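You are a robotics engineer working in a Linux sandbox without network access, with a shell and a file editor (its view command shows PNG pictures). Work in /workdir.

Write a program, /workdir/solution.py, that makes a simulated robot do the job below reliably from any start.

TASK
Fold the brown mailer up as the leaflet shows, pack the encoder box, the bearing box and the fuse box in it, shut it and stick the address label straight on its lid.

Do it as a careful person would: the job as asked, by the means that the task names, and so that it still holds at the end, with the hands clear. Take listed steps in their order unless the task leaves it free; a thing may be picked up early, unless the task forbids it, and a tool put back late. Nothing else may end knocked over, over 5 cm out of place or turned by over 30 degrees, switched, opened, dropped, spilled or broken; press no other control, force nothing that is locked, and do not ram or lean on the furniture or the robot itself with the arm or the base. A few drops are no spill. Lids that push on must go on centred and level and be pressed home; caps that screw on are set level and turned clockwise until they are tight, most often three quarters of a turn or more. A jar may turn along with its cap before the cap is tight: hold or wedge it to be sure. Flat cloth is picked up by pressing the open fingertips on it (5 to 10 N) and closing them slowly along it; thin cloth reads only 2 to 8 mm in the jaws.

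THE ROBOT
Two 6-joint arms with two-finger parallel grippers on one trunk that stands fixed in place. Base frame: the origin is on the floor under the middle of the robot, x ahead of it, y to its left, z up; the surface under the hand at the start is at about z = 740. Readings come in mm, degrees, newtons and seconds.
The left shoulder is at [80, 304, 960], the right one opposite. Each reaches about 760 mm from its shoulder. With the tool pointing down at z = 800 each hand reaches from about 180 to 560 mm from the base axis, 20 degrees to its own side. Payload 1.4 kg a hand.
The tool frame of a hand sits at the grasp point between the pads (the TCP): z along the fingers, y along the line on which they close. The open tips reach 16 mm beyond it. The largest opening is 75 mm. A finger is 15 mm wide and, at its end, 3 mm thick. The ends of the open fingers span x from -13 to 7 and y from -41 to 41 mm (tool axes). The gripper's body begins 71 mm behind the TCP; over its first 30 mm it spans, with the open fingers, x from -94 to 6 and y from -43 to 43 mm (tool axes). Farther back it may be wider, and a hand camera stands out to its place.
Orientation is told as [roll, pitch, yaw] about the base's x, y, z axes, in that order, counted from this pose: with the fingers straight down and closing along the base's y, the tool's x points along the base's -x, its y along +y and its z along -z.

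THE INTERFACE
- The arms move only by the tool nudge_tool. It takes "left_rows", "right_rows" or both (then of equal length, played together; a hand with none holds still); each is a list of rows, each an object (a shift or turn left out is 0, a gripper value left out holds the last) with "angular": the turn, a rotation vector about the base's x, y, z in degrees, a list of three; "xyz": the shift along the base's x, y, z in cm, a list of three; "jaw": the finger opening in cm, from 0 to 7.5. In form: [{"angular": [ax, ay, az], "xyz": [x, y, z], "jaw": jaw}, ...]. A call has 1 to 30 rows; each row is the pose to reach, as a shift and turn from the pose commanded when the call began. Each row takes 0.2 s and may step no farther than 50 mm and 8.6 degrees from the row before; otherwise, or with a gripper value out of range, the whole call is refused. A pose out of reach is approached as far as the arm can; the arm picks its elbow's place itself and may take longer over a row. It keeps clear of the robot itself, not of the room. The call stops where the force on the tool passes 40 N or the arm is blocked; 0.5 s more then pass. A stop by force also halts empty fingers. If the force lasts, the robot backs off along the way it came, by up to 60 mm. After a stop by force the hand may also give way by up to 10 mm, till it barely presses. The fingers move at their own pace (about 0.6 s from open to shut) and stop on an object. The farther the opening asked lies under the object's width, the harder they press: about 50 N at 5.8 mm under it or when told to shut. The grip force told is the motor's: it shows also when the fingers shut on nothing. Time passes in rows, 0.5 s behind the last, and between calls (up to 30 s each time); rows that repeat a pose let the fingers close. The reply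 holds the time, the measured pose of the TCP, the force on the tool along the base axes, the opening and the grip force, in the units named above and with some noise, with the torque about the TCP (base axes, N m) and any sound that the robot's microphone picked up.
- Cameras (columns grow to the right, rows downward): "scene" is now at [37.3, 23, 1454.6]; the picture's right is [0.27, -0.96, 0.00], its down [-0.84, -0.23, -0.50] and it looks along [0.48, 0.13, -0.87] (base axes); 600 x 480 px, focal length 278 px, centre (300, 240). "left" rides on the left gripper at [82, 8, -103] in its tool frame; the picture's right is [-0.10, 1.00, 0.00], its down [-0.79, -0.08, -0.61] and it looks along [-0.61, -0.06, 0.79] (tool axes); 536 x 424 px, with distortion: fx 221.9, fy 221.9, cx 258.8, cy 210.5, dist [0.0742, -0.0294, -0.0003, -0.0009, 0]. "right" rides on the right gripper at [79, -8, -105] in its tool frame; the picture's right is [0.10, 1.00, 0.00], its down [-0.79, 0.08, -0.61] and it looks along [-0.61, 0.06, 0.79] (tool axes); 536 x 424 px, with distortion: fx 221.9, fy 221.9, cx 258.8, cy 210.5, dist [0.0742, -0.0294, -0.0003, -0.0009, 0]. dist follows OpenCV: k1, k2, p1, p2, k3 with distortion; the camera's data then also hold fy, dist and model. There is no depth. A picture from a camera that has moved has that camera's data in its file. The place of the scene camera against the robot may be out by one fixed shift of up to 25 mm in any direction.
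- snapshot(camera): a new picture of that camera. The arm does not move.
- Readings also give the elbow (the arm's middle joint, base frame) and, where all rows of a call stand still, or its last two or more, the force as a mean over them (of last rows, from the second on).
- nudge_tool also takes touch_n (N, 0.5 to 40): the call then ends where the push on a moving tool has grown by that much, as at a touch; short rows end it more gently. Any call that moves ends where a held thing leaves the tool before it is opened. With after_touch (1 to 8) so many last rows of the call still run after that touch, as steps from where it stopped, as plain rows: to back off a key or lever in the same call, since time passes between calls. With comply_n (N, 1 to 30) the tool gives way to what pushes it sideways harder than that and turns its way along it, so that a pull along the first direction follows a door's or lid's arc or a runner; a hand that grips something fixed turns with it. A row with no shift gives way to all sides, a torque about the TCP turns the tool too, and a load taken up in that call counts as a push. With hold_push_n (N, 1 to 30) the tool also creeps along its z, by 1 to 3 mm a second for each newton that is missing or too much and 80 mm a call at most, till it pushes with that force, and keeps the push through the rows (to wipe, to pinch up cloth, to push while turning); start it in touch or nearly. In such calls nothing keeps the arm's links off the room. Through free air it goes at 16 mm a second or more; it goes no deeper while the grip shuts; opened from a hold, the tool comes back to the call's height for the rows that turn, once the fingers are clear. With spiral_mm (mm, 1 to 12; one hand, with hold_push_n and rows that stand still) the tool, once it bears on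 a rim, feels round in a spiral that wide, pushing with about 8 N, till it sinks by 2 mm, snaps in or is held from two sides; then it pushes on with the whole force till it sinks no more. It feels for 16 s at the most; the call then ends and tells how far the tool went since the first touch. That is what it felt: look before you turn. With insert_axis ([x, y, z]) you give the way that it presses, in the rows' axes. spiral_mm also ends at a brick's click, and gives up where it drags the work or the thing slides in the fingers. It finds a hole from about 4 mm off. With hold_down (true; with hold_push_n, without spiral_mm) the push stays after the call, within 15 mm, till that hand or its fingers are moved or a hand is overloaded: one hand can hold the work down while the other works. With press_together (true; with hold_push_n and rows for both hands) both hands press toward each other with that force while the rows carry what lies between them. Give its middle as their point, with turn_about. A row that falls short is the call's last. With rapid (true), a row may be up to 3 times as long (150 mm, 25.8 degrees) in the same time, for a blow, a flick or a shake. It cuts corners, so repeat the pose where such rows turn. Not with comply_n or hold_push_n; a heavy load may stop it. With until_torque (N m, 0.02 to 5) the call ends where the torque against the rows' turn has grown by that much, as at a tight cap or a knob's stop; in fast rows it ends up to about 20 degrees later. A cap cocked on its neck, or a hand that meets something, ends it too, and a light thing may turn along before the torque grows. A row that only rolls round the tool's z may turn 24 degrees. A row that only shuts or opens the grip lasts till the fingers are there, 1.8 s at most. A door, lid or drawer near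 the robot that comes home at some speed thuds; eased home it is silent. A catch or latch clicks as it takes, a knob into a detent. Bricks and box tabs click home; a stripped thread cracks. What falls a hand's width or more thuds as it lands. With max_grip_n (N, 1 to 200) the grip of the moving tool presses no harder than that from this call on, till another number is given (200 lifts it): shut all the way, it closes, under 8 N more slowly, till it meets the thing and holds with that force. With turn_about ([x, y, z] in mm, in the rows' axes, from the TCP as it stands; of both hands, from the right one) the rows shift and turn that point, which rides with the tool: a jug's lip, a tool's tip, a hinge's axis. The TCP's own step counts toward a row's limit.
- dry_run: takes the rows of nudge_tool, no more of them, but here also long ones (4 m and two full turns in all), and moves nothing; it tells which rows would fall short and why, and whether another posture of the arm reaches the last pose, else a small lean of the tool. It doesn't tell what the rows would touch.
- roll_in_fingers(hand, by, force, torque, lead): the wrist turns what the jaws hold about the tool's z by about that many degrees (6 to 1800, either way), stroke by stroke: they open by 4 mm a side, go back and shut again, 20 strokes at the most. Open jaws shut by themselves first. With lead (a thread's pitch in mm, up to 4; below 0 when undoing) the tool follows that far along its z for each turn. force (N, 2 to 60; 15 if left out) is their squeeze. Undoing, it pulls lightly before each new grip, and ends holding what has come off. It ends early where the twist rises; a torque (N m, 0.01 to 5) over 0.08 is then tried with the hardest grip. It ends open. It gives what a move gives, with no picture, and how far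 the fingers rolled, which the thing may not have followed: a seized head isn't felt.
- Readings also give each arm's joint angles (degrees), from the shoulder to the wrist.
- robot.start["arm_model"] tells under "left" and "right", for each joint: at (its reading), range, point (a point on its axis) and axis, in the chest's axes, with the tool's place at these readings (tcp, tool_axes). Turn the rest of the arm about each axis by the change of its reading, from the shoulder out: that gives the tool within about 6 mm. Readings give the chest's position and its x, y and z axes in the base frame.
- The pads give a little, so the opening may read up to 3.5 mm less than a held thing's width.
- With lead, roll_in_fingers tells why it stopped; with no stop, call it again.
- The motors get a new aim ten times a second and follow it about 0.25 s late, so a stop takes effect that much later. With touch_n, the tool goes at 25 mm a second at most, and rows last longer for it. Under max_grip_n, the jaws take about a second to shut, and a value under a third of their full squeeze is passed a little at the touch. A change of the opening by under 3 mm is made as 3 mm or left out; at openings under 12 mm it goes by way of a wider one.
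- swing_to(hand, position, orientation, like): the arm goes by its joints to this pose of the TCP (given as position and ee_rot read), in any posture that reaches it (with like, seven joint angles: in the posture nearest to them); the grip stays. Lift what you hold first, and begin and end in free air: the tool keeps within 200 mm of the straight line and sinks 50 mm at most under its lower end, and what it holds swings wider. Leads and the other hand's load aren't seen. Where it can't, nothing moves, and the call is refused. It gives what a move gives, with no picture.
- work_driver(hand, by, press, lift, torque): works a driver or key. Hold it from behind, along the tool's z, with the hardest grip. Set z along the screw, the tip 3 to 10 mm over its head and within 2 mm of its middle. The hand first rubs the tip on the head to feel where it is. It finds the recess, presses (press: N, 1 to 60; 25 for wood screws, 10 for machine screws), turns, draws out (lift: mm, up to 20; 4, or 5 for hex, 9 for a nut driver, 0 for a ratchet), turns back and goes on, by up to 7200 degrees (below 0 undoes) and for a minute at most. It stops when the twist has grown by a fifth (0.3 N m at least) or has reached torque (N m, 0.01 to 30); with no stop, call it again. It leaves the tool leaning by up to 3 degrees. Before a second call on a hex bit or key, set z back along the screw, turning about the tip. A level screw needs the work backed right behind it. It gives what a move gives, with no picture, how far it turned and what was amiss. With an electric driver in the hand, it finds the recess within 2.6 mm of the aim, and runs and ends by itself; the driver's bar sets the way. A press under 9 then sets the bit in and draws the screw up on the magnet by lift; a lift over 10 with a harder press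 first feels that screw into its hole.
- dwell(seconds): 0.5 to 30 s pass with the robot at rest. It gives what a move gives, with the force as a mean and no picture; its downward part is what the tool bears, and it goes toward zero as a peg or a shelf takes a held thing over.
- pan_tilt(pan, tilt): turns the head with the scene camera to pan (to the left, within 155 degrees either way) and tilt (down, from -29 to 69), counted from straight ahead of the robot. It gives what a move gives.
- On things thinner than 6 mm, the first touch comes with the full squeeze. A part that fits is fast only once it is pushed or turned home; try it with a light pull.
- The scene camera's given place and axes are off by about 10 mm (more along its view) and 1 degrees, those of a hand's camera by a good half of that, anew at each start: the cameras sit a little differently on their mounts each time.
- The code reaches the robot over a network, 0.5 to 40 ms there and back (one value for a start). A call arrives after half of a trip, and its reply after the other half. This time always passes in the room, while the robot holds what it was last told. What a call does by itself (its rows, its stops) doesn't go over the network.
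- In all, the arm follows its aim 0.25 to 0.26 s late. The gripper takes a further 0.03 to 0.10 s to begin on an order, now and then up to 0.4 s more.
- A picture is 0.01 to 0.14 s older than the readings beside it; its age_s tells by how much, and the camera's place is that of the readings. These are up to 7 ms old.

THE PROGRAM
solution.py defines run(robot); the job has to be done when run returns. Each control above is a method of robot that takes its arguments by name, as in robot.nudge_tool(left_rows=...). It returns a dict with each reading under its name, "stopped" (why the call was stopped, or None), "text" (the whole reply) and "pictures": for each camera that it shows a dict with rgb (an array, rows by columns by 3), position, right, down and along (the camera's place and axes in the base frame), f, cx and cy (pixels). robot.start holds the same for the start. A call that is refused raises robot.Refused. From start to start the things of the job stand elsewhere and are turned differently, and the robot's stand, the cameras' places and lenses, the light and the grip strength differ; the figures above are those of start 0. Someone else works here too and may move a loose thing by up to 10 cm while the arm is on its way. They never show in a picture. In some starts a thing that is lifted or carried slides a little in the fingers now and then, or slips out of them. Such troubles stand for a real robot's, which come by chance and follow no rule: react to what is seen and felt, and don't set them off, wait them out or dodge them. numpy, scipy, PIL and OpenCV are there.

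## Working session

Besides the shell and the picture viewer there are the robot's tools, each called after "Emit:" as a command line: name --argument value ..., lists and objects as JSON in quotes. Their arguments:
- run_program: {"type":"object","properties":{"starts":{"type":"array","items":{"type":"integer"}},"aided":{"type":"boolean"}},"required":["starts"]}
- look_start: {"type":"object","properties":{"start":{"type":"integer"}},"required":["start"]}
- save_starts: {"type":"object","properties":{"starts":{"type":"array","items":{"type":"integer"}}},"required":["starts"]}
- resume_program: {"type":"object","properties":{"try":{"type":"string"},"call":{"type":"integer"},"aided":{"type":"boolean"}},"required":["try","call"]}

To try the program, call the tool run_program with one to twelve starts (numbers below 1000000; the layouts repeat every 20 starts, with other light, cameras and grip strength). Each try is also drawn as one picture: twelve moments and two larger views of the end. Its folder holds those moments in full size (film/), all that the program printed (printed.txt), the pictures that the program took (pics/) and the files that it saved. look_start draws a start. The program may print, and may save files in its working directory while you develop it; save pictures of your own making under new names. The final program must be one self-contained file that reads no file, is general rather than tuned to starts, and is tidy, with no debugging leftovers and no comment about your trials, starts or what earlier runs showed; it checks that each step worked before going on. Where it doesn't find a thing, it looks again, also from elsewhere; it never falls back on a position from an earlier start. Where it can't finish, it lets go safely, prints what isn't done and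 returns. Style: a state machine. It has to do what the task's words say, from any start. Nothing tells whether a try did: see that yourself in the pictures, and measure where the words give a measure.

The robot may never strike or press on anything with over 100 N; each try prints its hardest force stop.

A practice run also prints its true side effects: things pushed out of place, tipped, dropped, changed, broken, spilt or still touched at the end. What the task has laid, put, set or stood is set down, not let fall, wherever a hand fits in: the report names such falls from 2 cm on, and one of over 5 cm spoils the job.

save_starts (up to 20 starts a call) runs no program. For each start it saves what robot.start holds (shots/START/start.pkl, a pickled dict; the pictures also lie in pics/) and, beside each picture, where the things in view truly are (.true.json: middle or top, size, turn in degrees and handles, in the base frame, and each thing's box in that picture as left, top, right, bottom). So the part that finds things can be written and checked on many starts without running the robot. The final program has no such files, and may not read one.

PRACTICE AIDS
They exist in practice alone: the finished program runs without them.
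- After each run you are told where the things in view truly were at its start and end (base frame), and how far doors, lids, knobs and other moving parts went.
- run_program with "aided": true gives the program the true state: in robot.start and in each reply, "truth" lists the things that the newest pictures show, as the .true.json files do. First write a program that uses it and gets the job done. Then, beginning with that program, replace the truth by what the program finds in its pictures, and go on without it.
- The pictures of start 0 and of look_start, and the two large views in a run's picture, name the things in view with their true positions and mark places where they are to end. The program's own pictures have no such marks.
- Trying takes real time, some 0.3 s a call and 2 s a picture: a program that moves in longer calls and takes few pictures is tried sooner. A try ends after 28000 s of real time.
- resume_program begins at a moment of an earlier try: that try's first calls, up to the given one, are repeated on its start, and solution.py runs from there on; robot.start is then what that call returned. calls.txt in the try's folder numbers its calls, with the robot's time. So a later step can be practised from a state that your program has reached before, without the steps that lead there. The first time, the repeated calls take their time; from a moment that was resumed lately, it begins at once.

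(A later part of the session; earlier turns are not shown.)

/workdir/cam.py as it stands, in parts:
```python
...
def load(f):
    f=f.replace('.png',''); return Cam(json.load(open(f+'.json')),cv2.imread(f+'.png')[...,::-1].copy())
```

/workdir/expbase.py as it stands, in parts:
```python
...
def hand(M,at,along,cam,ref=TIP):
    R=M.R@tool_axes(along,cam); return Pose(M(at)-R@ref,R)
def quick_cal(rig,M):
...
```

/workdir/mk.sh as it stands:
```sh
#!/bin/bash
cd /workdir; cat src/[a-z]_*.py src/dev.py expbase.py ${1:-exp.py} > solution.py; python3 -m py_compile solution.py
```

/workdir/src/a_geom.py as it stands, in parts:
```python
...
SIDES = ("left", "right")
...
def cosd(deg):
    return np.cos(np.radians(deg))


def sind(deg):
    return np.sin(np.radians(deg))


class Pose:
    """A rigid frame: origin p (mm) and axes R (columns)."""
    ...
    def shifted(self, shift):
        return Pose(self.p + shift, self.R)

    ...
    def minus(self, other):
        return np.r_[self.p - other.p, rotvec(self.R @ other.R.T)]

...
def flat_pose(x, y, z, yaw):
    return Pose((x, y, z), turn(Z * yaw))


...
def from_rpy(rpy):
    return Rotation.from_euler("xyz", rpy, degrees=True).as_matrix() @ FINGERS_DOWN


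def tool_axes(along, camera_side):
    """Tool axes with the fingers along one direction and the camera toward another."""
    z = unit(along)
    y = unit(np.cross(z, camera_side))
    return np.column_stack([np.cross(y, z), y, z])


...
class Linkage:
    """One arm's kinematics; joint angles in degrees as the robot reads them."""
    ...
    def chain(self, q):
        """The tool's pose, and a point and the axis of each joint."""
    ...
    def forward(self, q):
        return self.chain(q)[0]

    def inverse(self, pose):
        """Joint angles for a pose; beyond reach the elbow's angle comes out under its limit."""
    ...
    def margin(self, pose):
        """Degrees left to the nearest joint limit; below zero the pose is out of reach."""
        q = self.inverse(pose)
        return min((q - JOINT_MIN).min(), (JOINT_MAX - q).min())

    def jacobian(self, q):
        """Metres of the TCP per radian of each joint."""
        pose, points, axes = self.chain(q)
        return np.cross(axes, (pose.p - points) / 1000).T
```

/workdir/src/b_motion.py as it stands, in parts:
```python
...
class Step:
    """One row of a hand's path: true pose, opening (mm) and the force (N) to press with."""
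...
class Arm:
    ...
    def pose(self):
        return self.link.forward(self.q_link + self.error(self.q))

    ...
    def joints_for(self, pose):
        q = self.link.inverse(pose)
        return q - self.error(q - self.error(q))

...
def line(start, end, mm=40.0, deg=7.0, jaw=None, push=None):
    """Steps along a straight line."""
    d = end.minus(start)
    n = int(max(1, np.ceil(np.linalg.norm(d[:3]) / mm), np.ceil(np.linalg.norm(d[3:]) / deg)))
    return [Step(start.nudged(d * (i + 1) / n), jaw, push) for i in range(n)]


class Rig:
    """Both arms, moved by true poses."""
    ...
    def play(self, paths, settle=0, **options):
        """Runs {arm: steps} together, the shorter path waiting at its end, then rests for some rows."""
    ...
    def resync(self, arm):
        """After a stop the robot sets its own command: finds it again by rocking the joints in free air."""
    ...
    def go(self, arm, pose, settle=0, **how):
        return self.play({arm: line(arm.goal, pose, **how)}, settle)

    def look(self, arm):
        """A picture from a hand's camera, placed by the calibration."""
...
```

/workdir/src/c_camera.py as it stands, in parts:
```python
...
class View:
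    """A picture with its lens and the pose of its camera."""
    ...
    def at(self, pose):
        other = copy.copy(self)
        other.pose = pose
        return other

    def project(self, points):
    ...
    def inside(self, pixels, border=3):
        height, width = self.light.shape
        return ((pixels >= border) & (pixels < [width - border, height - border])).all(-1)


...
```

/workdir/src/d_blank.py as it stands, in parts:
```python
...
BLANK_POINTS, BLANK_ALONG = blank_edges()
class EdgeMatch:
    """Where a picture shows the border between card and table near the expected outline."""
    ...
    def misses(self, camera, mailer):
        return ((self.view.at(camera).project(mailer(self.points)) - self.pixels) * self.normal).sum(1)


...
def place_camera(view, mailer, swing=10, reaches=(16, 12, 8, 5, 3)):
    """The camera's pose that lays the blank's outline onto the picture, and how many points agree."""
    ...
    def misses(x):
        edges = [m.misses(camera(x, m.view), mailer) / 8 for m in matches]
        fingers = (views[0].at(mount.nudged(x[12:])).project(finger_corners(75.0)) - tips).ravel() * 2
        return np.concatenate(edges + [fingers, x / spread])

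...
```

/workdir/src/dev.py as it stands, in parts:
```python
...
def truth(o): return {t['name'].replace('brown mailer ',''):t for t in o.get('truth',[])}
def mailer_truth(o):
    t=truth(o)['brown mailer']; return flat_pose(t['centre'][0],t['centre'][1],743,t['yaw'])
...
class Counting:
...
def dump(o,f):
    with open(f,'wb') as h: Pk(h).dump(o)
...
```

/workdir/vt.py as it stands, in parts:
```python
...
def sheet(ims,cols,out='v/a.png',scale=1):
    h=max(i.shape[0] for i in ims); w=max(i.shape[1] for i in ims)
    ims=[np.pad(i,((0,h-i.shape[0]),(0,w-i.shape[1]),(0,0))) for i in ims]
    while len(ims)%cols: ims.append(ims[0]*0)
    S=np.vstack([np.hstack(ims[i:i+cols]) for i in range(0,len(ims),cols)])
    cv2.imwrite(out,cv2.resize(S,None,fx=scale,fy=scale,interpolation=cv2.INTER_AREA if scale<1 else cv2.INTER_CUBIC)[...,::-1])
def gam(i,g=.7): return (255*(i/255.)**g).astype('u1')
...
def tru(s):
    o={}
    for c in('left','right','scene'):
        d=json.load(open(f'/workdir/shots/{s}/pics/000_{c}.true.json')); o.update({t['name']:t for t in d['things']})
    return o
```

```bash
cd /workdir && head -22 runs/022_start4/printed.txt | cut -c1-260
```

```text
restored /workdir/runs/008_start4/ck_27_cal.pkl 0.1
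[32] squeezed: l tip[-37.5 -46.7   3.6] e[-0.3  0.8  0.3] F[ 1.   0.1 11.3] w73 | M[381, 39, 741] -94 t0 
[33] tilt: l tip[-31.9 -30.1  -6. ] e[  4.5  14.6 -10.9] F[-1.4 -4.3 17. ] w30 | M[379, 38, 742] -93 t0 
[39] squeezed: l tip[-174.   -19.4    3.2] e[ 1.5  0.6 -0.6] F[-0.7 -0.4  9.6] w64 | M[379, 40, 742] -94 t0 
[40] tilt: l tip[-160.9  -17.9   -5.5] e[11.8  1.5 -9.5] F[-1.3 -3.6 17.5] w27 | M[380, 42, 742] -94 t0 Lt=-1 Li=1
[41] lifted: l tip[-201.2  -18.1   60.7] e[-1.4  1.1 -0.1] F[ 1.5  5.3 -1.8] w74 | M[379, 42, 742] -93 t0 Lt=-1 Li=1
call cut short: None ["left hand out of reach, approached as far as the arm can: row 15 (row 15: the arm would meet the robot's body; short by 10.0 mm and 4.0 degrees)"]
call cut short: None ["left hand out of reach, approached as far as the arm can: row 2 (row 2: the arm would meet the robot's body; short by 6.0 mm and 1.0 degrees)"]
[44] hold: l tip[ -11.6 -134.1   49.2] e[0. 0. 0.] F[0.3 0.9 3. ] w0 | r tip[  6.1  85.  -10.4] e[ 1.  -9.5 -7.3] F[-3.9  3.5 13.3] w70 | M[379, 42, 741] -93 t0 
call cut short: None ["left hand out of reach, approached as far as the arm can: row 1 (row 1: the arm would meet the robot's body; short by 13.0 mm and 1.0 degrees)"]
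[46] up4 load[-0.5 -1.3  1.2]: l tip[  -1.5 -100.9   32.4] e[8.1 3.7 0.8] F[ 0.1 -1.1 -3. ] w0 | r tip[  6.   85.  -10.3] e[ 0.8 -9.5 -7.2] F[-3.4  3.7 14.9] w70 | M[379, 42, 741] -93 t0 
[47] up8 load[-0.5 -2.9  1.6]: l tip[ -4.9 -82.4  51.1] e[4.9 6.7 3.2] F[-0.1 -1.3 -3.5] w0 | r tip[  6.   85.  -10.3] e[ 0.8 -9.5 -7.2] F[-4.4  4.1 14.8] w70 | M[379, 42, 741] -93 t0 
[48] up12 load[-0.5 -4.8  2.9]: l tip[ -7.1 -66.3  59.9] e[2.8 5.1 0.1] F[-0.5 -1.6 -3.1] w0 | r tip[  6.   85.  -10.2] e[ 0.8 -9.5 -7.1] F[-4.1  3.4 14.6] w70 | M[379, 42, 741] -93 t0 
[49] up16 load[-0.4 -6.   4.1]: l tip[ -6.3 -46.8  64.7] e[ 3.6  3.8 -0.2] F[-3.  -3.5  0.8] w0 | r tip[  5.9  85.  -10.2] e[ 0.8 -9.6 -7.1] F[-4.6  3.1 13.9] w70 | M[379, 42, 741] -93 t0 
[50] free: l tip[   2.  -131.2  107.1] e[11.3 -6.  -2.9] F[-0.4 -0.2 -2. ] w0 | r tip[  6.   85.1 -10.2] e[ 0.8 -9.5 -7.1] F[-4.8  3.1 15.1] w70 | M[379, 42, 741] -93 t0 
call cut short: stopped in row 25 (left hand): the force on the tool passed its limit at 40 N (the readings are from after the stop); the commanded pose is now the measured one []
[55] ear start: l tip[-137.   -83.4    7.3] e[0. 0. 0.] F[ 2.2 -2.2  1. ] w0 | r tip[60.6 -1.5 -2.4] e[ 0.6 -1.4  0.6] F[1.5 0.7 6. ] w70 | M[375, 37, 741] -94 t0 Lt=-1 Li=1
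[56] ear4 load[ 2.7  1.6 -1. ]: l tip[-123.7  -88.4    3. ] e[-8.5 -9.5 -3.8] F[-3.2 -2.7  1.1] w0 | r tip[61.2 -1.4 -2. ] e[ 1.1 -1.2  1. ] F[-0.   0.5  3.4] w70 | M[375, 36, 741] -93 t0 Lt=-1 Li=1
[57] ear8 load[ 1.8  2.6 -1.7]: l tip[-105.8  -82.7   19.2] e[ 3.  -3.9  1.9] F[-2.1  2.6 -2.8] w0 | r tip[62.2 -1.2 -2.3] e[ 2.2 -1.1  0.8] F[1.2 0.5 4.4] w70 | M[375, 35, 741] -93 t0 Lt=-1 Li=1
[58] ear12 load[-0.2  1.5 -1.1]: l tip[-93.  -65.9  27.1] e[ 3.4 12.2  0.3] F[-1.7  2.3 -1.9] w0 | r tip[62.2 -1.2 -2.2] e[ 2.2 -1.1  0.9] F[0.1 0.7 4.2] w70 | M[375, 35, 741] -93 t0 Lt=-1 Li=1
[59] ear16 load[-1.8  1.2 -0.1]: l tip[-79.8 -72.5  25.7] e[ 1.1  5.8 -3. ] F[-1.7  3.6 -2.6] w0 | r tip[62.2 -1.3 -2.2] e[ 2.1 -1.2  0.9] F[1.3 0.8 2.4] w70 | M[375, 35, 742] -93 t0 Lt=-1
[60] ear20 load[-2.2  0.9  1.4]: l tip[-80.  -71.5  21.3] e[-2.6  6.7 -6.3] F[-1.3  3.7 -2.2] w0 | r tip[62.2 -1.3 -2.2] e[ 2.1 -1.2  0.9] F[1.  0.9 2.9] w70 | M[375, 35, 742] -93 t0 Lt=-1 Li=1
```

```bash
cd /workdir && cat > t1.py <<'E'
from vt import *
M=flat_pose(375,37,743,-94); Lk=Linkage('left')
for u in (-148,-137,-113,-80):
    P=hand(M,[u,-80,7],[sind(50),0,-cosd(50)],-Y); q=Lk.inverse(P); print(u,q,Lk.chain(q)[1][2:5].round().tolist())
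    print(np.linalg.svd(Lk.jacobian(q)[:,:3])[1]*1000)
import pickle
for r in pickle.load(open('runs/022_start4/log.pkl','rb'))[-46:-28]:
    if r[0]=='left': print(r[1],r[1]-r[2],r[3])
E
python3 t1.py; sed -n 50,58p runs/022_start4/calls.txt
```

```text
-148 [ -5.   40.7 123.9  26.   40.8 -13.9] [[251.0, 317.0, 1160.0], [374.0, 328.0, 940.0], [360.0, 326.0, 867.0]]
[488.5 235.7 161.1]
-137 [ -2.9  40.1 125.2  23.   40.5 -10.7] [[250.0, 310.0, 1162.0], [370.0, 316.0, 940.0], [359.0, 315.0, 867.0]]
[492.3 238.7 160.8]
-113 [  1.6  38.9 127.6  16.3  40.1  -3.7] [[246.0, 295.0, 1165.0], [361.0, 291.0, 941.0], [358.0, 291.0, 867.0]]
[500.8 247.  161. ]
-80 [  8.   38.  130.    7.3  40.2   6.2] [[241.0, 275.0, 1168.0], [349.0, 259.0, 941.0], [355.0, 259.0, 867.0]]
[512.7 262.3 162.6]
[ 46.8  35.1 106.8  40.4  88.8 -47.3] [ 0.4  1.1 -0.9 -0.8  0.4 -0.9] [-3.5  3.8  1.6]
[ 46.   40.4 110.8  33.   88.7 -46. ] [-0.1  2.7  1.4 -3.   0.2  0. ] [-2.3 -1.2 10.3]
[ 46.3  41.4 109.3  33.9  86.5 -46. ] [-0.   3.4  0.7 -3.  -1.8 -0.1] [-3.7  2.3 12.1]
[ 46.3  40.2 110.5  33.4  87.1 -46. ] [ 0.   2.3  1.7 -3.2 -1.3 -0.1] [ 0.  -1.  11.3]
[ 35.9  67.2  67.4  67.2  71.1 -64.3] [ -0.4   5.2   0.5 -11.3  -0.7  -3.4] [-4.2  1.7 17. ]
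[ 39.8  46.   80.6  73.3  76.4 -54.2] [ 0.5 -1.9  1.3 -1.8  1.6  1.2] [ 4.4 -3.  -0.7]
[ 38.3  44.2  76.5  80.1  76.4 -54.6] [-0.6 -1.7 -1.3  1.9  1.   0.5] [-0.9 -0.4 -2. ]
[  6.9  33.2 107.3  40.7  90.    7.3] [-0.3 -1.8  0.8 -1.   1.3  0.9] [ 5.5 -1.2 -1.4]
50 92.2 s nudge_tool
51 93.5 s nudge_tool
52 93.5 s snapshot
53 96.3 s nudge_tool
54 101.7 s nudge_tool
55 101.7 s snapshot
56 103.2 s nudge_tool
57 104.8 s nudge_tool
58 106.3 s nudge_tool
```

```bash
cd /workdir
cat > exp.py <<'E'
def run(robot):
    robot=Counting(robot); rig=Rig(robot); M=mailer_truth(robot.snapshot(camera='scene'))
    quick_cal(rig,M); rng=np.random.default_rng(1); data=[]
    park={a:Pose([330,-a.link.sign*400,950],from_rpy([0,-10,0])) for a in rig.arms.values()}
    rig.play({a:line(a.goal,park[a]) for a in park})
    for a in park:
        s=-a.link.sign; poses=[]
        while len(poses)<34:
            p=np.array([rng.uniform(290,520),s*rng.uniform(-90,230),rng.uniform(790,880)])
            az=rng.uniform(0,360); t=rng.uniform(0,55); al=[sind(t)*cosd(az),sind(t)*sind(az),-cosd(t)]
            c=rng.uniform(0,360); P=Pose(p,tool_axes(al,[cosd(c),sind(c),0]))
            pts=P([[0,0,16],[-94,43,-71],[-94,-43,-71],[105,25,-90],[105,-25,-90],[-44,0,-166],[-44,0,-240]])
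            if a.link.margin(P)<6 or pts[:,0].min()<200 or pts[:,0].max()>580 or pts[:,2].min()<778: continue
            if (pts[pts[:,1]<-110,2]<850).any(): continue
            v=View(robot.start['pictures'][a.side]).at(P*a.mount); px=v.project(M(BLANK_POINTS))
            if (v.inside(px)&(px[:,1]<290)&(((M(BLANK_POINTS)-v.pose.p)@v.pose.R[:,2])>20)).mean()<.5: continue
            poses.append(P)
        cur=a.goal
        while poses:
            i=int(np.argmin([np.abs(a.link.inverse(P)-a.link.inverse(cur)).max() for P in poses])); P=poses.pop(i)
            q0,q1=a.link.inverse(cur),a.link.inverse(P); n=int(np.abs(q1-q0).max()/6)+3
            st=[Step(a.link.forward(q0+(q1-q0)*k/n).shifted(Z*45*sind(180*k/n))) for k in range(1,n+1)]
            if not rig.play({a:st},settle=3): rig.go(a,a.pose.shifted(Z*60)); rig.resync(a); cur=a.goal; continue
            cur=P; v=rig.look(a); o=robot.last
            data.append(dict(side=a.side,q=a.q.copy(),cmd=a.link.inverse(a.command),pic=o['pictures'][a.side],guess=(v.pose.p,v.pose.R),F=a.force,T=o[a.side+'_ft_torque'],want=a.joints_for(P)))
        rig.go(a,a.goal.shifted(Z*80)); rig.go(a,park[a])
    pickle.dump((data,(M.p,M.yaw),truth(robot.snapshot(camera='scene'))),open('views.pkl','wb'))
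E
./mk.sh; python3 -c "
from vt import *
for s in range(20):
    t=tru(s); print(s,t['brown mailer']['centre'][:2],t['brown mailer']['yaw'],'feeder',t.get('label feeder',{}).get('centre'))"
```

```text
0 [333.0, 198.0] -127.0 feeder None
1 [427.0, -65.0] 126.0 feeder [456.0, -422.0, 777.0]
2 [479.0, -148.0] -97.0 feeder None
3 [342.0, -99.0] -97.0 feeder None
4 [381.0, 39.0] -94.0 feeder [420.0, -268.0, 777.0]
5 [372.0, -97.0] -54.0 feeder None
6 [438.0, -82.0] 167.0 feeder None
7 [384.0, -92.0] -105.0 feeder None
8 [494.0, 6.0] 116.0 feeder [452.0, -307.0, 777.0]
9 [297.0, 105.0] -91.0 feeder None
10 [554.0, -13.0] 86.0 feeder None
11 [411.0, -59.0] 147.0 feeder None
12 [374.0, 130.0] -83.0 feeder None
13 [312.0, 77.0] -59.0 feeder None
14 [236.0, -8.0] -89.0 feeder None
15 [269.0, -53.0] -81.0 feeder None
16 [424.0, -104.0] 179.0 feeder None
17 [419.0, -168.0] -50.0 feeder None
18 [464.0, -8.0] -32.0 feeder [470.0, -320.0, 777.0]
19 [451.0, 8.0] -73.0 feeder [585.0, -286.0, 777.0]
```

Emit:
run_program --starts '[4,19,8]' --aided true

```text
start 4: the program crashed; ended at 50 s after 31 calls; force stops 0; side effects: none; picture: runs/023_start4/film.png
truly, at the start (base frame, mm): brown mailer middle [381.0, 39.0, 741.0], turned -94.0 degrees; encoder box middle [578.0, 373.0, 748.0], turned 28.0 degrees; brown mailer inside top [385.0, 39.0, 743.0], turned -94.0 degrees; bearing box middle [576.0, 457.0, 748.0], turned 180.0 degrees; fuse box middle [517.0, 258.0, 748.0], turned -120.0 degrees; address label middle [377.0, -287.0, 815.0], turned -67.0 degrees; label feeder middle [420.0, -268.0, 777.0], turned -67.0 degrees; brown mailer right inner wall middle [368.0, -165.0, 741.0], turned to -0.0 degrees (shut 90.0, open 0.0); brown mailer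 right wall top middle [371.0, -126.0, 741.0], turned to -0.0 degrees (shut 90.0, open 0.0); brown mailer right outer wall middle [373.0, -86.0, 741.0], turned to -0.0 degrees (shut 90.0, open 0.0); brown mailer right front ear middle [293.0, -61.0, 741.0], turned to -0.0 degrees (shut 90.0, open 0.0); brown mailer right back ear middle [456.0, -71.0, 741.0], turned to 0.0 degrees (shut 90.0, open 0.0); brown mailer left inner wall middle [394.0, 242.0, 741.0], turned to -0.0 degrees (shut 90.0, open 0.0); brown mailer right lid wing middle [537.0, -74.0, 741.0], turned to 0.0 degrees (shut 90.0, open 0.0)
truly, at the end (base frame, mm): brown mailer middle [381.0, 39.0, 741.0], turned -94.0 degrees; brown mailer inside top [385.0, 39.0, 743.0], turned -94.0 degrees; fuse box middle [517.0, 258.0, 748.0], turned -120.0 degrees; address label middle [377.0, -287.0, 815.0], turned -67.0 degrees; brown mailer left front ear middle [306.0, 149.0, 741.0], turned to -0.0 degrees (shut 90.0, open 0.0); brown mailer left wall top middle [391.0, 203.0, 741.0], turned to -0.0 degrees (shut 90.0, open 0.0); brown mailer left outer wall middle [389.0, 164.0, 741.0], turned to -0.0 degrees (shut 90.0, open 0.0); brown mailer left inner wall middle [394.0, 242.0, 741.0], turned to -0.0 degrees (shut 90.0, open 0.0); brown mailer left back ear middle [469.0, 139.0, 741.0], turned to 0.0 degrees (shut 90.0, open 0.0); brown mailer front wall middle [298.0, 44.0, 741.0], turned to -0.0 degrees (shut 90.0, open 0.0); label feeder middle [420.0, -268.0, 777.0], turned -67.0 degrees; brown mailer back wall middle [464.0, 34.0, 741.0], turned to -0.0 degrees (shut 90.0, open 0.0); brown mailer left lid wing middle [550.0, 132.0, 741.0], turned to 0.0 degrees (shut 90.0, open 0.0); brown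 mailer right front ear middle [293.0, -61.0, 741.0], turned to -0.0 degrees (shut 90.0, open 0.0); brown mailer lid middle [545.0, 29.0, 741.0], turned to -0.0 degrees (shut 90.0, open 0.0); brown mailer right inner wall middle [368.0, -165.0, 741.0], turned to -0.0 degrees (shut 90.0, open 0.0)
truly, parts that move: brown mailer right inner wall turns from 90 (shut) to 0 (open) degrees: -0 at the start, -0 to -0 on the way, -0 at the end; brown mailer right wall top turns from 90 (shut) to 0 (open) degrees: -0 at the start, -0 to -0 on the way, -0 at the end; brown mailer right outer wall turns from 90 (shut) to 0 (open) degrees: -0 at the start, -0 to -0 on the way, -0 at the end; brown mailer right front ear turns from 90 (shut) to 0 (open) degrees: -0 at the start, -0 to -0 on the way, -0 at the end; brown mailer right back ear turns from 90 (shut) to 0 (open) degrees: 0 at the start, 0 to 0 on the way, 0 at the end; brown mailer left inner wall turns from 90 (shut) to 0 (open) degrees: -0 at the start, -0 to -0 on the way, -0 at the end; brown mailer right lid wing turns from 90 (shut) to 0 (open) degrees: 0 at the start, 0 to 0 on the way, 0 at the end; brown mailer left wall top turns from 90 (shut) to 0 (open) degrees: -0 at the start, -0 to -0 on the way, -0 at the end
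left [157, 138, 149, 164, 136, 156] [ 1.7 -2.4  3.9 -4.   1.4 -0.2  0.7  1.1 -0.5 -0.3 -0.3  0.1  5.2  5.4 -2.3  0.1  0.  -0.4] median px 0.7923876848954637
right [138, 132, 140, 185, 159, 136] [-1.8  6.1 -8.2  8.5  0.2 -2.5 -0.1 -0.3  0.1 -1.2  2.5  0.2  6.1 -0.1 -2.3  0.7 -0.  -0.2] median px 1.4700426846615158
Traceback (most recent call last):
  File "solution.py", line 651, in run
    data.append(dict(side=a.side,q=a.q.copy(),cmd=a.link.inverse(a.command),pic=o['pictures'][a.side],guess=(v.pose.p,v.pose.R),F=a.force,T=o[a.side+'_ft_torque'],want=a.joints_for(P)))
                                                                                                                                            ~^^^^^^^^^^^^^^^^^^^^^
KeyError: 'left_ft_torque'

start 19: the program crashed; ended at 49 s after 31 calls; force stops 0; side effects: none; picture: runs/023_start19/film.png
truly, at the start (base frame, mm): brown mailer middle [451.0, 8.0, 741.0], turned -73.0 degrees; encoder box middle [472.0, 424.0, 748.0], turned -57.0 degrees; brown mailer inside top [455.0, 9.0, 743.0], turned -73.0 degrees; bearing box middle [528.0, 270.0, 748.0], turned 175.0 degrees; fuse box middle [567.0, 354.0, 748.0], turned 97.0 degrees; address label middle [538.0, -283.0, 815.0], turned -93.0 degrees; label feeder middle [585.0, -286.0, 777.0], turned -93.0 degrees; brown mailer right front ear middle [405.0, -117.0, 741.0], turned to -0.0 degrees (shut 90.0, open 0.0); brown mailer right inner wall middle [512.0, -186.0, 741.0], turned to -0.0 degrees (shut 90.0, open 0.0); brown mailer right wall top middle [501.0, -149.0, 741.0], turned to -0.0 degrees (shut 90.0, open 0.0); brown mailer right outer wall middle [489.0, -111.0, 741.0], turned to -0.0 degrees (shut 90.0, open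 0.0); brown mailer left inner wall middle [391.0, 203.0, 741.0], turned to -0.0 degrees (shut 90.0, open 0.0)
truly, at the end (base frame, mm): brown mailer middle [451.0, 8.0, 741.0], turned -73.0 degrees; encoder box middle [472.0, 424.0, 748.0], turned -57.0 degrees; brown mailer inside top [455.0, 9.0, 743.0], turned -73.0 degrees; bearing box middle [528.0, 270.0, 748.0], turned 175.0 degrees; address label middle [538.0, -283.0, 815.0], turned -93.0 degrees; brown mailer left inner wall middle [391.0, 203.0, 741.0], turned to -0.0 degrees (shut 90.0, open 0.0); brown mailer left wall top middle [402.0, 165.0, 741.0], turned to -0.0 degrees (shut 90.0, open 0.0); brown mailer left outer wall middle [414.0, 127.0, 741.0], turned to -0.0 degrees (shut 90.0, open 0.0); brown mailer left front ear middle [342.0, 84.0, 741.0], turned to -0.0 degrees (shut 90.0, open 0.0); brown mailer left back ear middle [498.0, 133.0, 741.0], turned to 0.0 degrees (shut 90.0, open 0.0); brown mailer front wall middle [373.0, -17.0, 741.0], turned to -0.0 degrees (shut 90.0, open 0.0); brown mailer left lid wing middle [576.0, 155.0, 741.0], turned to 0.0 degrees (shut 90.0, open 0.0); brown mailer back wall middle [531.0, 33.0, 741.0], turned to -0.0 degrees (shut 90.0, open 0.0); brown mailer lid middle [608.0, 57.0, 741.0], turned to -0.0 degrees (shut 90.0, open 0.0); brown mailer right front ear middle [405.0, -117.0, 741.0], turned to -0.0 degrees (shut 90.0, open 0.0); label feeder middle [585.0, -286.0, 777.0], turned -93.0 degrees
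truly, parts that move: brown mailer right front ear turns from 90 (shut) to 0 (open) degrees: -0 at the start, -0 to -0 on the way, -0 at the end; brown mailer right inner wall turns from 90 (shut) to 0 (open) degrees: -0 at the start, -0 to -0 on the way, -0 at the end; brown mailer right wall top turns from 90 (shut) to 0 (open) degrees: -0 at the start, -0 to -0 on the way, -0 at the end; brown mailer right outer wall turns from 90 (shut) to 0 (open) degrees: -0 at the start, -0 to -0 on the way, -0 at the end; brown mailer left inner wall turns from 90 (shut) to 0 (open) degrees: -0 at the start, -0 to -0 on the way, -0 at the end; brown mailer left wall top turns from 90 (shut) to 0 (open) degrees: -0 at the start, -0 to -0 on the way, -0 at the end; brown mailer left outer wall turns from 90 (shut) to 0 (open) degrees: -0 at the start, -0 to -0 on the way, -0 at the end; brown mailer left front ear turns from 90 (shut) to 0 (open) degrees: -0 at the start, -0 to -0 on the way, -0 at the end
left [138, 146, 116, 160, 147, 148] [-0.3  0.7 -1.2  1.7  0.  -0.2 -0.5 -0.1  0.1 -0.   0.2  0.1 -4.  -2.9 10.7 -0.  -0.1 -0.2] median px 0.623228355391171
right [134, 154, 136, 168, 143, 142] [-0.1 -0.1  0.4  0.3  0.3  1.6 -0.1  0.2 -0.1  0.   0.1  0.4 -3.5  2.1  4.6 -0.1  0.1  0.4] median px 0.6590789053496233
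Traceback (most recent call last):
  File "solution.py", line 651, in run
    data.append(dict(side=a.side,q=a.q.copy(),cmd=a.link.inverse(a.command),pic=o['pictures'][a.side],guess=(v.pose.p,v.pose.R),F=a.force,T=o[a.side+'_ft_torque'],want=a.joints_for(P)))
                                                                                                                                            ~^^^^^^^^^^^^^^^^^^^^^
KeyError: 'left_ft_torque'

start 8: the program crashed; ended at 49 s after 31 calls; force stops 0; side effects: none; picture: runs/023_start8/film.png
truly, at the start (base frame, mm): brown mailer middle [494.0, 6.0, 741.0], turned 116.0 degrees; encoder box middle [477.0, 416.0, 748.0], turned 19.0 degrees; brown mailer inside top [491.0, 4.0, 743.0], turned 116.0 degrees; bearing box middle [465.0, 257.0, 748.0], turned 20.0 degrees; fuse box middle [589.0, 306.0, 748.0], turned 149.0 degrees; address label middle [405.0, -310.0, 815.0], turned -86.0 degrees; label feeder middle [452.0, -307.0, 777.0], turned -86.0 degrees; brown mailer left lid wing middle [392.0, -158.0, 741.0], turned to 0.0 degrees (shut 90.0, open 0.0); brown mailer left back ear middle [466.0, -124.0, 741.0], turned to 0.0 degrees (shut 90.0, open 0.0); brown mailer left inner wall middle [582.0, -178.0, 741.0], turned to -0.0 degrees (shut 90.0, open 0.0); brown mailer tuck flap middle [276.0, -98.0, 741.0], turned to -0.0 degrees (shut 90.0, open 0.0); brown mailer left wall top middle [565.0, -143.0, 741.0], turned to -0.0 degrees (shut 90.0, open 0.0); brown mailer right inner wall middle [406.0, 190.0, 741.0], turned to -0.0 degrees (shut 90.0, open 0.0)
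truly, at the end (base frame, mm): brown mailer middle [494.0, 6.0, 741.0], turned 116.0 degrees; encoder box middle [477.0, 416.0, 748.0], turned 19.0 degrees; brown mailer inside top [491.0, 4.0, 743.0], turned 116.0 degrees; bearing box middle [465.0, 257.0, 748.0], turned 20.0 degrees; fuse box middle [589.0, 306.0, 748.0], turned 149.0 degrees; address label middle [405.0, -310.0, 815.0], turned -86.0 degrees; brown mailer right inner wall middle [406.0, 190.0, 741.0], turned to -0.0 degrees (shut 90.0, open 0.0); brown mailer right wall top middle [423.0, 155.0, 741.0], turned to -0.0 degrees (shut 90.0, open 0.0); brown mailer right outer wall middle [440.0, 119.0, 741.0], turned to -0.0 degrees (shut 90.0, open 0.0); brown mailer right back ear middle [375.0, 66.0, 741.0], turned to 0.0 degrees (shut 90.0, open 0.0); brown mailer right lid wing middle [303.0, 29.0, 741.0], turned to 0.0 degrees (shut 90.0, open 0.0); brown mailer right front ear middle [522.0, 136.0, 741.0], turned to -0.0 degrees (shut 90.0, open 0.0); label feeder middle [452.0, -307.0, 777.0], turned -86.0 degrees; brown mailer back wall middle [419.0, -30.0, 741.0], turned to -0.0 degrees (shut 90.0, open 0.0); brown mailer lid middle [346.0, -65.0, 741.0], turned to -0.0 degrees (shut 90.0, open 0.0); brown mailer front wall middle [569.0, 41.0, 741.0], turned to -0.0 degrees (shut 90.0, open 0.0)
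truly, parts that move: brown mailer left lid wing turns from 90 (shut) to 0 (open) degrees: 0 at the start, 0 to 0 on the way, 0 at the end; brown mailer left back ear turns from 90 (shut) to 0 (open) degrees: 0 at the start, 0 to 0 on the way, 0 at the end; brown mailer left inner wall turns from 90 (shut) to 0 (open) degrees: -0 at the start, -0 to -0 on the way, -0 at the end; brown mailer tuck flap turns from 90 (shut) to 0 (open) degrees: -0 at the start, -0 to -0 on the way, -0 at the end; brown mailer left wall top turns from 90 (shut) to 0 (open) degrees: -0 at the start, -0 to -0 on the way, -0 at the end; brown mailer right inner wall turns from 90 (shut) to 0 (open) degrees: -0 at the start, -0 to -0 on the way, -0 at the end; brown mailer right wall top turns from 90 (shut) to 0 (open) degrees: -0 at the start, -0 to -0 on the way, -0 at the end; brown mailer right outer wall turns from 90 (shut) to 0 (open) degrees: -0 at the start, -0 to -0 on the way, -0 at the end
left [173, 146, 125, 156, 152, 167] [-1.  -0.3  0.6  0.7 -1.3  6.3  0.1  0.3 -0.2 -0.1  0.   0.   7.   2.1 -4.4 -0.7  0.1 -0.2] median px 0.5810912808956473
right [157, 143, 130, 128, 152, 124] [-0.1  4.8 -6.9  6.3  1.5 -2.8  0.   0.2 -0.  -1.6  1.8  0.1  0.6  4.8 -3.   0.3  0.4 -0.1] median px 2.0237218833533106
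Traceback (most recent call last):
  File "solution.py", line 651, in run
    data.append(dict(side=a.side,q=a.q.copy(),cmd=a.link.inverse(a.command),pic=o['pictures'][a.side],guess=(v.pose.p,v.pose.R),F=a.force,T=o[a.side+'_ft_torque'],want=a.joints_for(P)))
                                                                                                                                            ~^^^^^^^^^^^^^^^^^^^^^
KeyError: 'left_ft_torque'
```

```bash
cd /workdir && sed -i "s/T=o\[a.side+'_ft_torque'\]/T=rig.reply[a.side+'_ft_torque']/" exp.py && ./mk.sh
```

```text
(no output)
```

Emit:
run_program --starts '[4,8]' --aided true

```text
start 4: the program ran to its end; ended at 261 s after 171 calls; force stops 0; side effects: none; picture: runs/024_start4/film.png
truly, at the start (base frame, mm): brown mailer middle [381.0, 39.0, 741.0], turned -94.0 degrees; encoder box middle [578.0, 373.0, 748.0], turned 28.0 degrees; brown mailer inside top [385.0, 39.0, 743.0], turned -94.0 degrees; bearing box middle [576.0, 457.0, 748.0], turned 180.0 degrees; fuse box middle [517.0, 258.0, 748.0], turned -120.0 degrees; address label middle [377.0, -287.0, 815.0], turned -67.0 degrees; label feeder middle [420.0, -268.0, 777.0], turned -67.0 degrees; brown mailer right inner wall middle [368.0, -165.0, 741.0], turned to -0.0 degrees (shut 90.0, open 0.0); brown mailer right wall top middle [371.0, -126.0, 741.0], turned to -0.0 degrees (shut 90.0, open 0.0); brown mailer right outer wall middle [373.0, -86.0, 741.0], turned to -0.0 degrees (shut 90.0, open 0.0); brown mailer right front ear middle [293.0, -61.0, 741.0], turned to -0.0 degrees (shut 90.0, open 0.0); brown mailer right back ear middle [456.0, -71.0, 741.0], turned to 0.0 degrees (shut 90.0, open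 0.0); brown mailer left inner wall middle [394.0, 242.0, 741.0], turned to -0.0 degrees (shut 90.0, open 0.0); brown mailer right lid wing middle [537.0, -74.0, 741.0], turned to 0.0 degrees (shut 90.0, open 0.0)
truly, at the end (base frame, mm): brown mailer middle [381.0, 39.0, 741.0], turned -94.0 degrees; encoder box middle [578.0, 373.0, 748.0], turned 28.0 degrees; brown mailer inside top [385.0, 39.0, 743.0], turned -94.0 degrees; bearing box middle [576.0, 457.0, 748.0], turned 180.0 degrees; fuse box middle [517.0, 258.0, 748.0], turned -120.0 degrees; address label middle [377.0, -287.0, 815.0], turned -67.0 degrees; label feeder middle [420.0, -268.0, 777.0], turned -67.0 degrees; brown mailer left inner wall middle [394.0, 242.0, 741.0], turned to -0.0 degrees (shut 90.0, open 0.0); brown mailer right inner wall middle [368.0, -165.0, 741.0], turned to -0.0 degrees (shut 90.0, open 0.0); brown mailer left wall top middle [391.0, 203.0, 741.0], turned to -0.0 degrees (shut 90.0, open 0.0); brown mailer right wall top middle [371.0, -126.0, 741.0], turned to -0.0 degrees (shut 90.0, open 0.0); brown mailer left outer wall middle [389.0, 164.0, 741.0], turned to -0.0 degrees (shut 90.0, open 0.0); brown mailer left front ear middle [306.0, 149.0, 741.0], turned to -0.0 degrees (shut 90.0, open 0.0); brown mailer right outer wall middle [373.0, -86.0, 741.0], turned to -0.0 degrees (shut 90.0, open 0.0); brown mailer left back ear middle [469.0, 139.0, 741.0], turned to 0.0 degrees (shut 90.0, open 0.0); brown mailer right front ear middle [293.0, -61.0, 741.0], turned to -0.0 degrees (shut 90.0, open 0.0)
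truly, parts that move: brown mailer right inner wall turns from 90 (shut) to 0 (open) degrees: -0 at the start, -0 to -0 on the way, -0 at the end; brown mailer right wall top turns from 90 (shut) to 0 (open) degrees: -0 at the start, -0 to -0 on the way, -0 at the end; brown mailer right outer wall turns from 90 (shut) to 0 (open) degrees: -0 at the start, -0 to -0 on the way, -0 at the end; brown mailer right front ear turns from 90 (shut) to 0 (open) degrees: -0 at the start, -0 to -0 on the way, -0 at the end; brown mailer right back ear turns from 90 (shut) to 0 (open) degrees: 0 at the start, 0 to 0 on the way, 0 at the end; brown mailer left inner wall turns from 90 (shut) to 0 (open) degrees: -0 at the start, -0 to -0 on the way, -0 at the end; brown mailer right lid wing turns from 90 (shut) to 0 (open) degrees: 0 at the start, 0 to 0 on the way, 0 at the end; brown mailer left wall top turns from 90 (shut) to 0 (open) degrees: -0 at the start, -0 to -0 on the way, -0 at the end
left [148, 137, 150, 165, 134, 145] [ 1.6 -2.2  3.7 -3.9  1.3 -0.4  0.6  1.2 -0.4 -0.2 -0.3  0.1  5.1  5.  -2.4 -0.   0.  -0.6] median px 0.8056732655601355
right [133, 136, 137, 176, 159, 137] [-1.8  5.3 -7.1  7.9  0.1 -2.5 -0.3 -0.3  0.1 -1.1  2.   0.2  5.  -0.8 -1.   0.5  0.1 -0.2] median px 1.2409939667042145

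start 8: the program ran to its end; ended at 249 s after 170 calls; force stops 0; side effects: none; picture: runs/024_start8/film.png
truly, at the start (base frame, mm): brown mailer middle [494.0, 6.0, 741.0], turned 116.0 degrees; encoder box middle [477.0, 416.0, 748.0], turned 19.0 degrees; brown mailer inside top [491.0, 4.0, 743.0], turned 116.0 degrees; bearing box middle [465.0, 257.0, 748.0], turned 20.0 degrees; fuse box middle [589.0, 306.0, 748.0], turned 149.0 degrees; address label middle [405.0, -310.0, 815.0], turned -86.0 degrees; label feeder middle [452.0, -307.0, 777.0], turned -86.0 degrees; brown mailer left lid wing middle [392.0, -158.0, 741.0], turned to 0.0 degrees (shut 90.0, open 0.0); brown mailer left back ear middle [466.0, -124.0, 741.0], turned to 0.0 degrees (shut 90.0, open 0.0); brown mailer left inner wall middle [582.0, -178.0, 741.0], turned to -0.0 degrees (shut 90.0, open 0.0); brown mailer tuck flap middle [276.0, -98.0, 741.0], turned to -0.0 degrees (shut 90.0, open 0.0); brown mailer left wall top middle [565.0, -143.0, 741.0], turned to -0.0 degrees (shut 90.0, open 0.0); brown mailer right inner wall middle [406.0, 190.0, 741.0], turned to -0.0 degrees (shut 90.0, open 0.0)
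truly, at the end (base frame, mm): brown mailer middle [494.0, 6.0, 741.0], turned 116.0 degrees; encoder box middle [477.0, 416.0, 748.0], turned 19.0 degrees; brown mailer inside top [491.0, 4.0, 743.0], turned 116.0 degrees; bearing box middle [465.0, 257.0, 748.0], turned 20.0 degrees; fuse box middle [589.0, 306.0, 748.0], turned 149.0 degrees; address label middle [405.0, -310.0, 815.0], turned -86.0 degrees; label feeder middle [452.0, -307.0, 777.0], turned -86.0 degrees; brown mailer right inner wall middle [406.0, 190.0, 741.0], turned to -0.0 degrees (shut 90.0, open 0.0); brown mailer left lid wing middle [392.0, -158.0, 741.0], turned to 0.0 degrees (shut 90.0, open 0.0); brown mailer right wall top middle [423.0, 155.0, 741.0], turned to -0.0 degrees (shut 90.0, open 0.0); brown mailer tuck flap middle [276.0, -98.0, 741.0], turned to -0.0 degrees (shut 90.0, open 0.0); brown mailer left back ear middle [466.0, -124.0, 741.0], turned to 0.0 degrees (shut 90.0, open 0.0); brown mailer right outer wall middle [440.0, 119.0, 741.0], turned to -0.0 degrees (shut 90.0, open 0.0); brown mailer lid middle [346.0, -65.0, 741.0], turned to -0.0 degrees (shut 90.0, open 0.0); brown mailer left inner wall middle [582.0, -178.0, 741.0], turned to -0.0 degrees (shut 90.0, open 0.0); brown mailer right front ear middle [522.0, 136.0, 741.0], turned to -0.0 degrees (shut 90.0, open 0.0)
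truly, parts that move: brown mailer left lid wing turns from 90 (shut) to 0 (open) degrees: 0 at the start, 0 to 0 on the way, 0 at the end; brown mailer left back ear turns from 90 (shut) to 0 (open) degrees: 0 at the start, 0 to 0 on the way, 0 at the end; brown mailer left inner wall turns from 90 (shut) to 0 (open) degrees: -0 at the start, -0 to -0 on the way, -0 at the end; brown mailer tuck flap turns from 90 (shut) to 0 (open) degrees: -0 at the start, -0 to -0 on the way, -0 at the end; brown mailer left wall top turns from 90 (shut) to 0 (open) degrees: -0 at the start, -0 to -0 on the way, -0 at the end; brown mailer right inner wall turns from 90 (shut) to 0 (open) degrees: -0 at the start, -0 to -0 on the way, -0 at the end; brown mailer right wall top turns from 90 (shut) to 0 (open) degrees: -0 at the start, -0 to -0 on the way, -0 at the end; brown mailer right outer wall turns from 90 (shut) to 0 (open) degrees: -0 at the start, -0 to -0 on the way, -0 at the end
left [171, 146, 111, 163, 151, 174] [-1.  -0.4  0.8  0.6 -1.2  6.2  0.   0.2 -0.3 -0.1 -0.   0.   6.9  2.  -4.6 -0.7  0.1 -0.4] median px 0.5806002556680164
right [155, 139, 129, 124, 152, 122] [-0.2  4.5 -6.6  6.2  1.5 -2.9  0.1  0.2 -0.1 -1.6  1.9  0.2  0.4  5.1 -2.7  0.4  0.5 -0.1] median px 1.9674850173404073
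```

```bash
cd /workdir && cat > cal3.py <<'E'
from vt import *
out={}
for s in (4,8):
    data,(p,yaw),T=pickle.load(open(f'runs/024_start{s}/views.pkl','rb')); M=flat_pose(*p,yaw); ims=[]
    for d in data:
        v=View(d['pic']); d['rep']=v.pose; g=Pose(*d['guess'])
        best=max((place_camera(v.at(g),M,sw,re) for sw,re in((0,(12,8,5,3)),(5,(12,8,5,3)))),key=lambda r:r[1])
        d['cam'],d['n']=best; v=v.at(d['cam']); m=EdgeMatch(v,M,3); d['pts'],d['nrm'],d['px']=m.points,m.normal,m.pixels
        d['rms']=np.median(np.abs(m.misses(v.pose,M)))
        im=gam(v.rgb).copy()
        for q in v.project(M(BLANK_POINTS)): cv2.circle(im,tuple(np.clip(q,-999,999).astype(int)),1,(0,0,255),-1)
        for q in m.pixels: cv2.circle(im,tuple(q.astype(int)),1,(0,255,0),-1)
        ims.append(im[::-1,::-1]); e=d['cam'].minus(g); d['e']=e
    for side in SIDES:
        E=np.array([d['e'] for d in data if d['side']==side and d['n']>60]); print(s,side,len(E),'mean',E.mean(0),'sd',E.std(0),'med px',np.median([d['rms'] for d in data if d['side']==side]).round(2),[d['n'] for d in data if d['side']==side])
    out[s]=(data,M)
    if s==4: sheet(ims[34::4],3,scale=.75)
dump(out,'cal3.pkl')
E
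time python3 cal3.py
```

```text
4 left 34 mean [-0.8  1.3  0.4  0.  -0.5  0. ] sd [2.3 3.6 3.2 0.8 0.5 0.2] med px 0.5 [113, 110, 132, 121, 127, 119, 147, 138, 155, 112, 122, 107, 147, 136, 163, 104, 122, 99, 74, 128, 131, 164, 101, 128, 108, 108, 128, 115, 88, 121, 89, 160, 138, 128]
4 right 34 mean [ 0.6 -3.4  0.4  0.7 -0.4  0.3] sd [3.9 5.2 3.3 1.  0.6 0.6] med px 0.45 [204, 158, 129, 110, 140, 171, 124, 108, 154, 121, 186, 101, 103, 165, 156, 117, 125, 149, 154, 146, 115, 95, 171, 161, 119, 94, 106, 114, 120, 94, 128, 167, 100, 128]
8 left 34 mean [ 0.6  0.3  0.5  0.  -0.3  0. ] sd [2.3 3.3 2.9 0.6 0.5 0.3] med px 0.44 [96, 115, 151, 109, 162, 130, 182, 168, 198, 162, 182, 154, 112, 112, 164, 78, 105, 94, 131, 139, 102, 153, 133, 132, 153, 140, 137, 184, 130, 141, 128, 76, 77, 92]
8 right 34 mean [-2.2 -5.  -0.2  0.5 -0.9  0.2] sd [5.4 6.5 4.8 1.3 0.8 0.5] med px 0.41 [159, 118, 134, 72, 103, 154, 63, 135, 94, 129, 121, 118, 120, 145, 161, 147, 124, 134, 146, 122, 106, 113, 102, 109, 117, 132, 126, 150, 137, 137, 121, 145, 130, 93]
real	0m11.801s
user	0m11.239s
sys	0m0.528s
```

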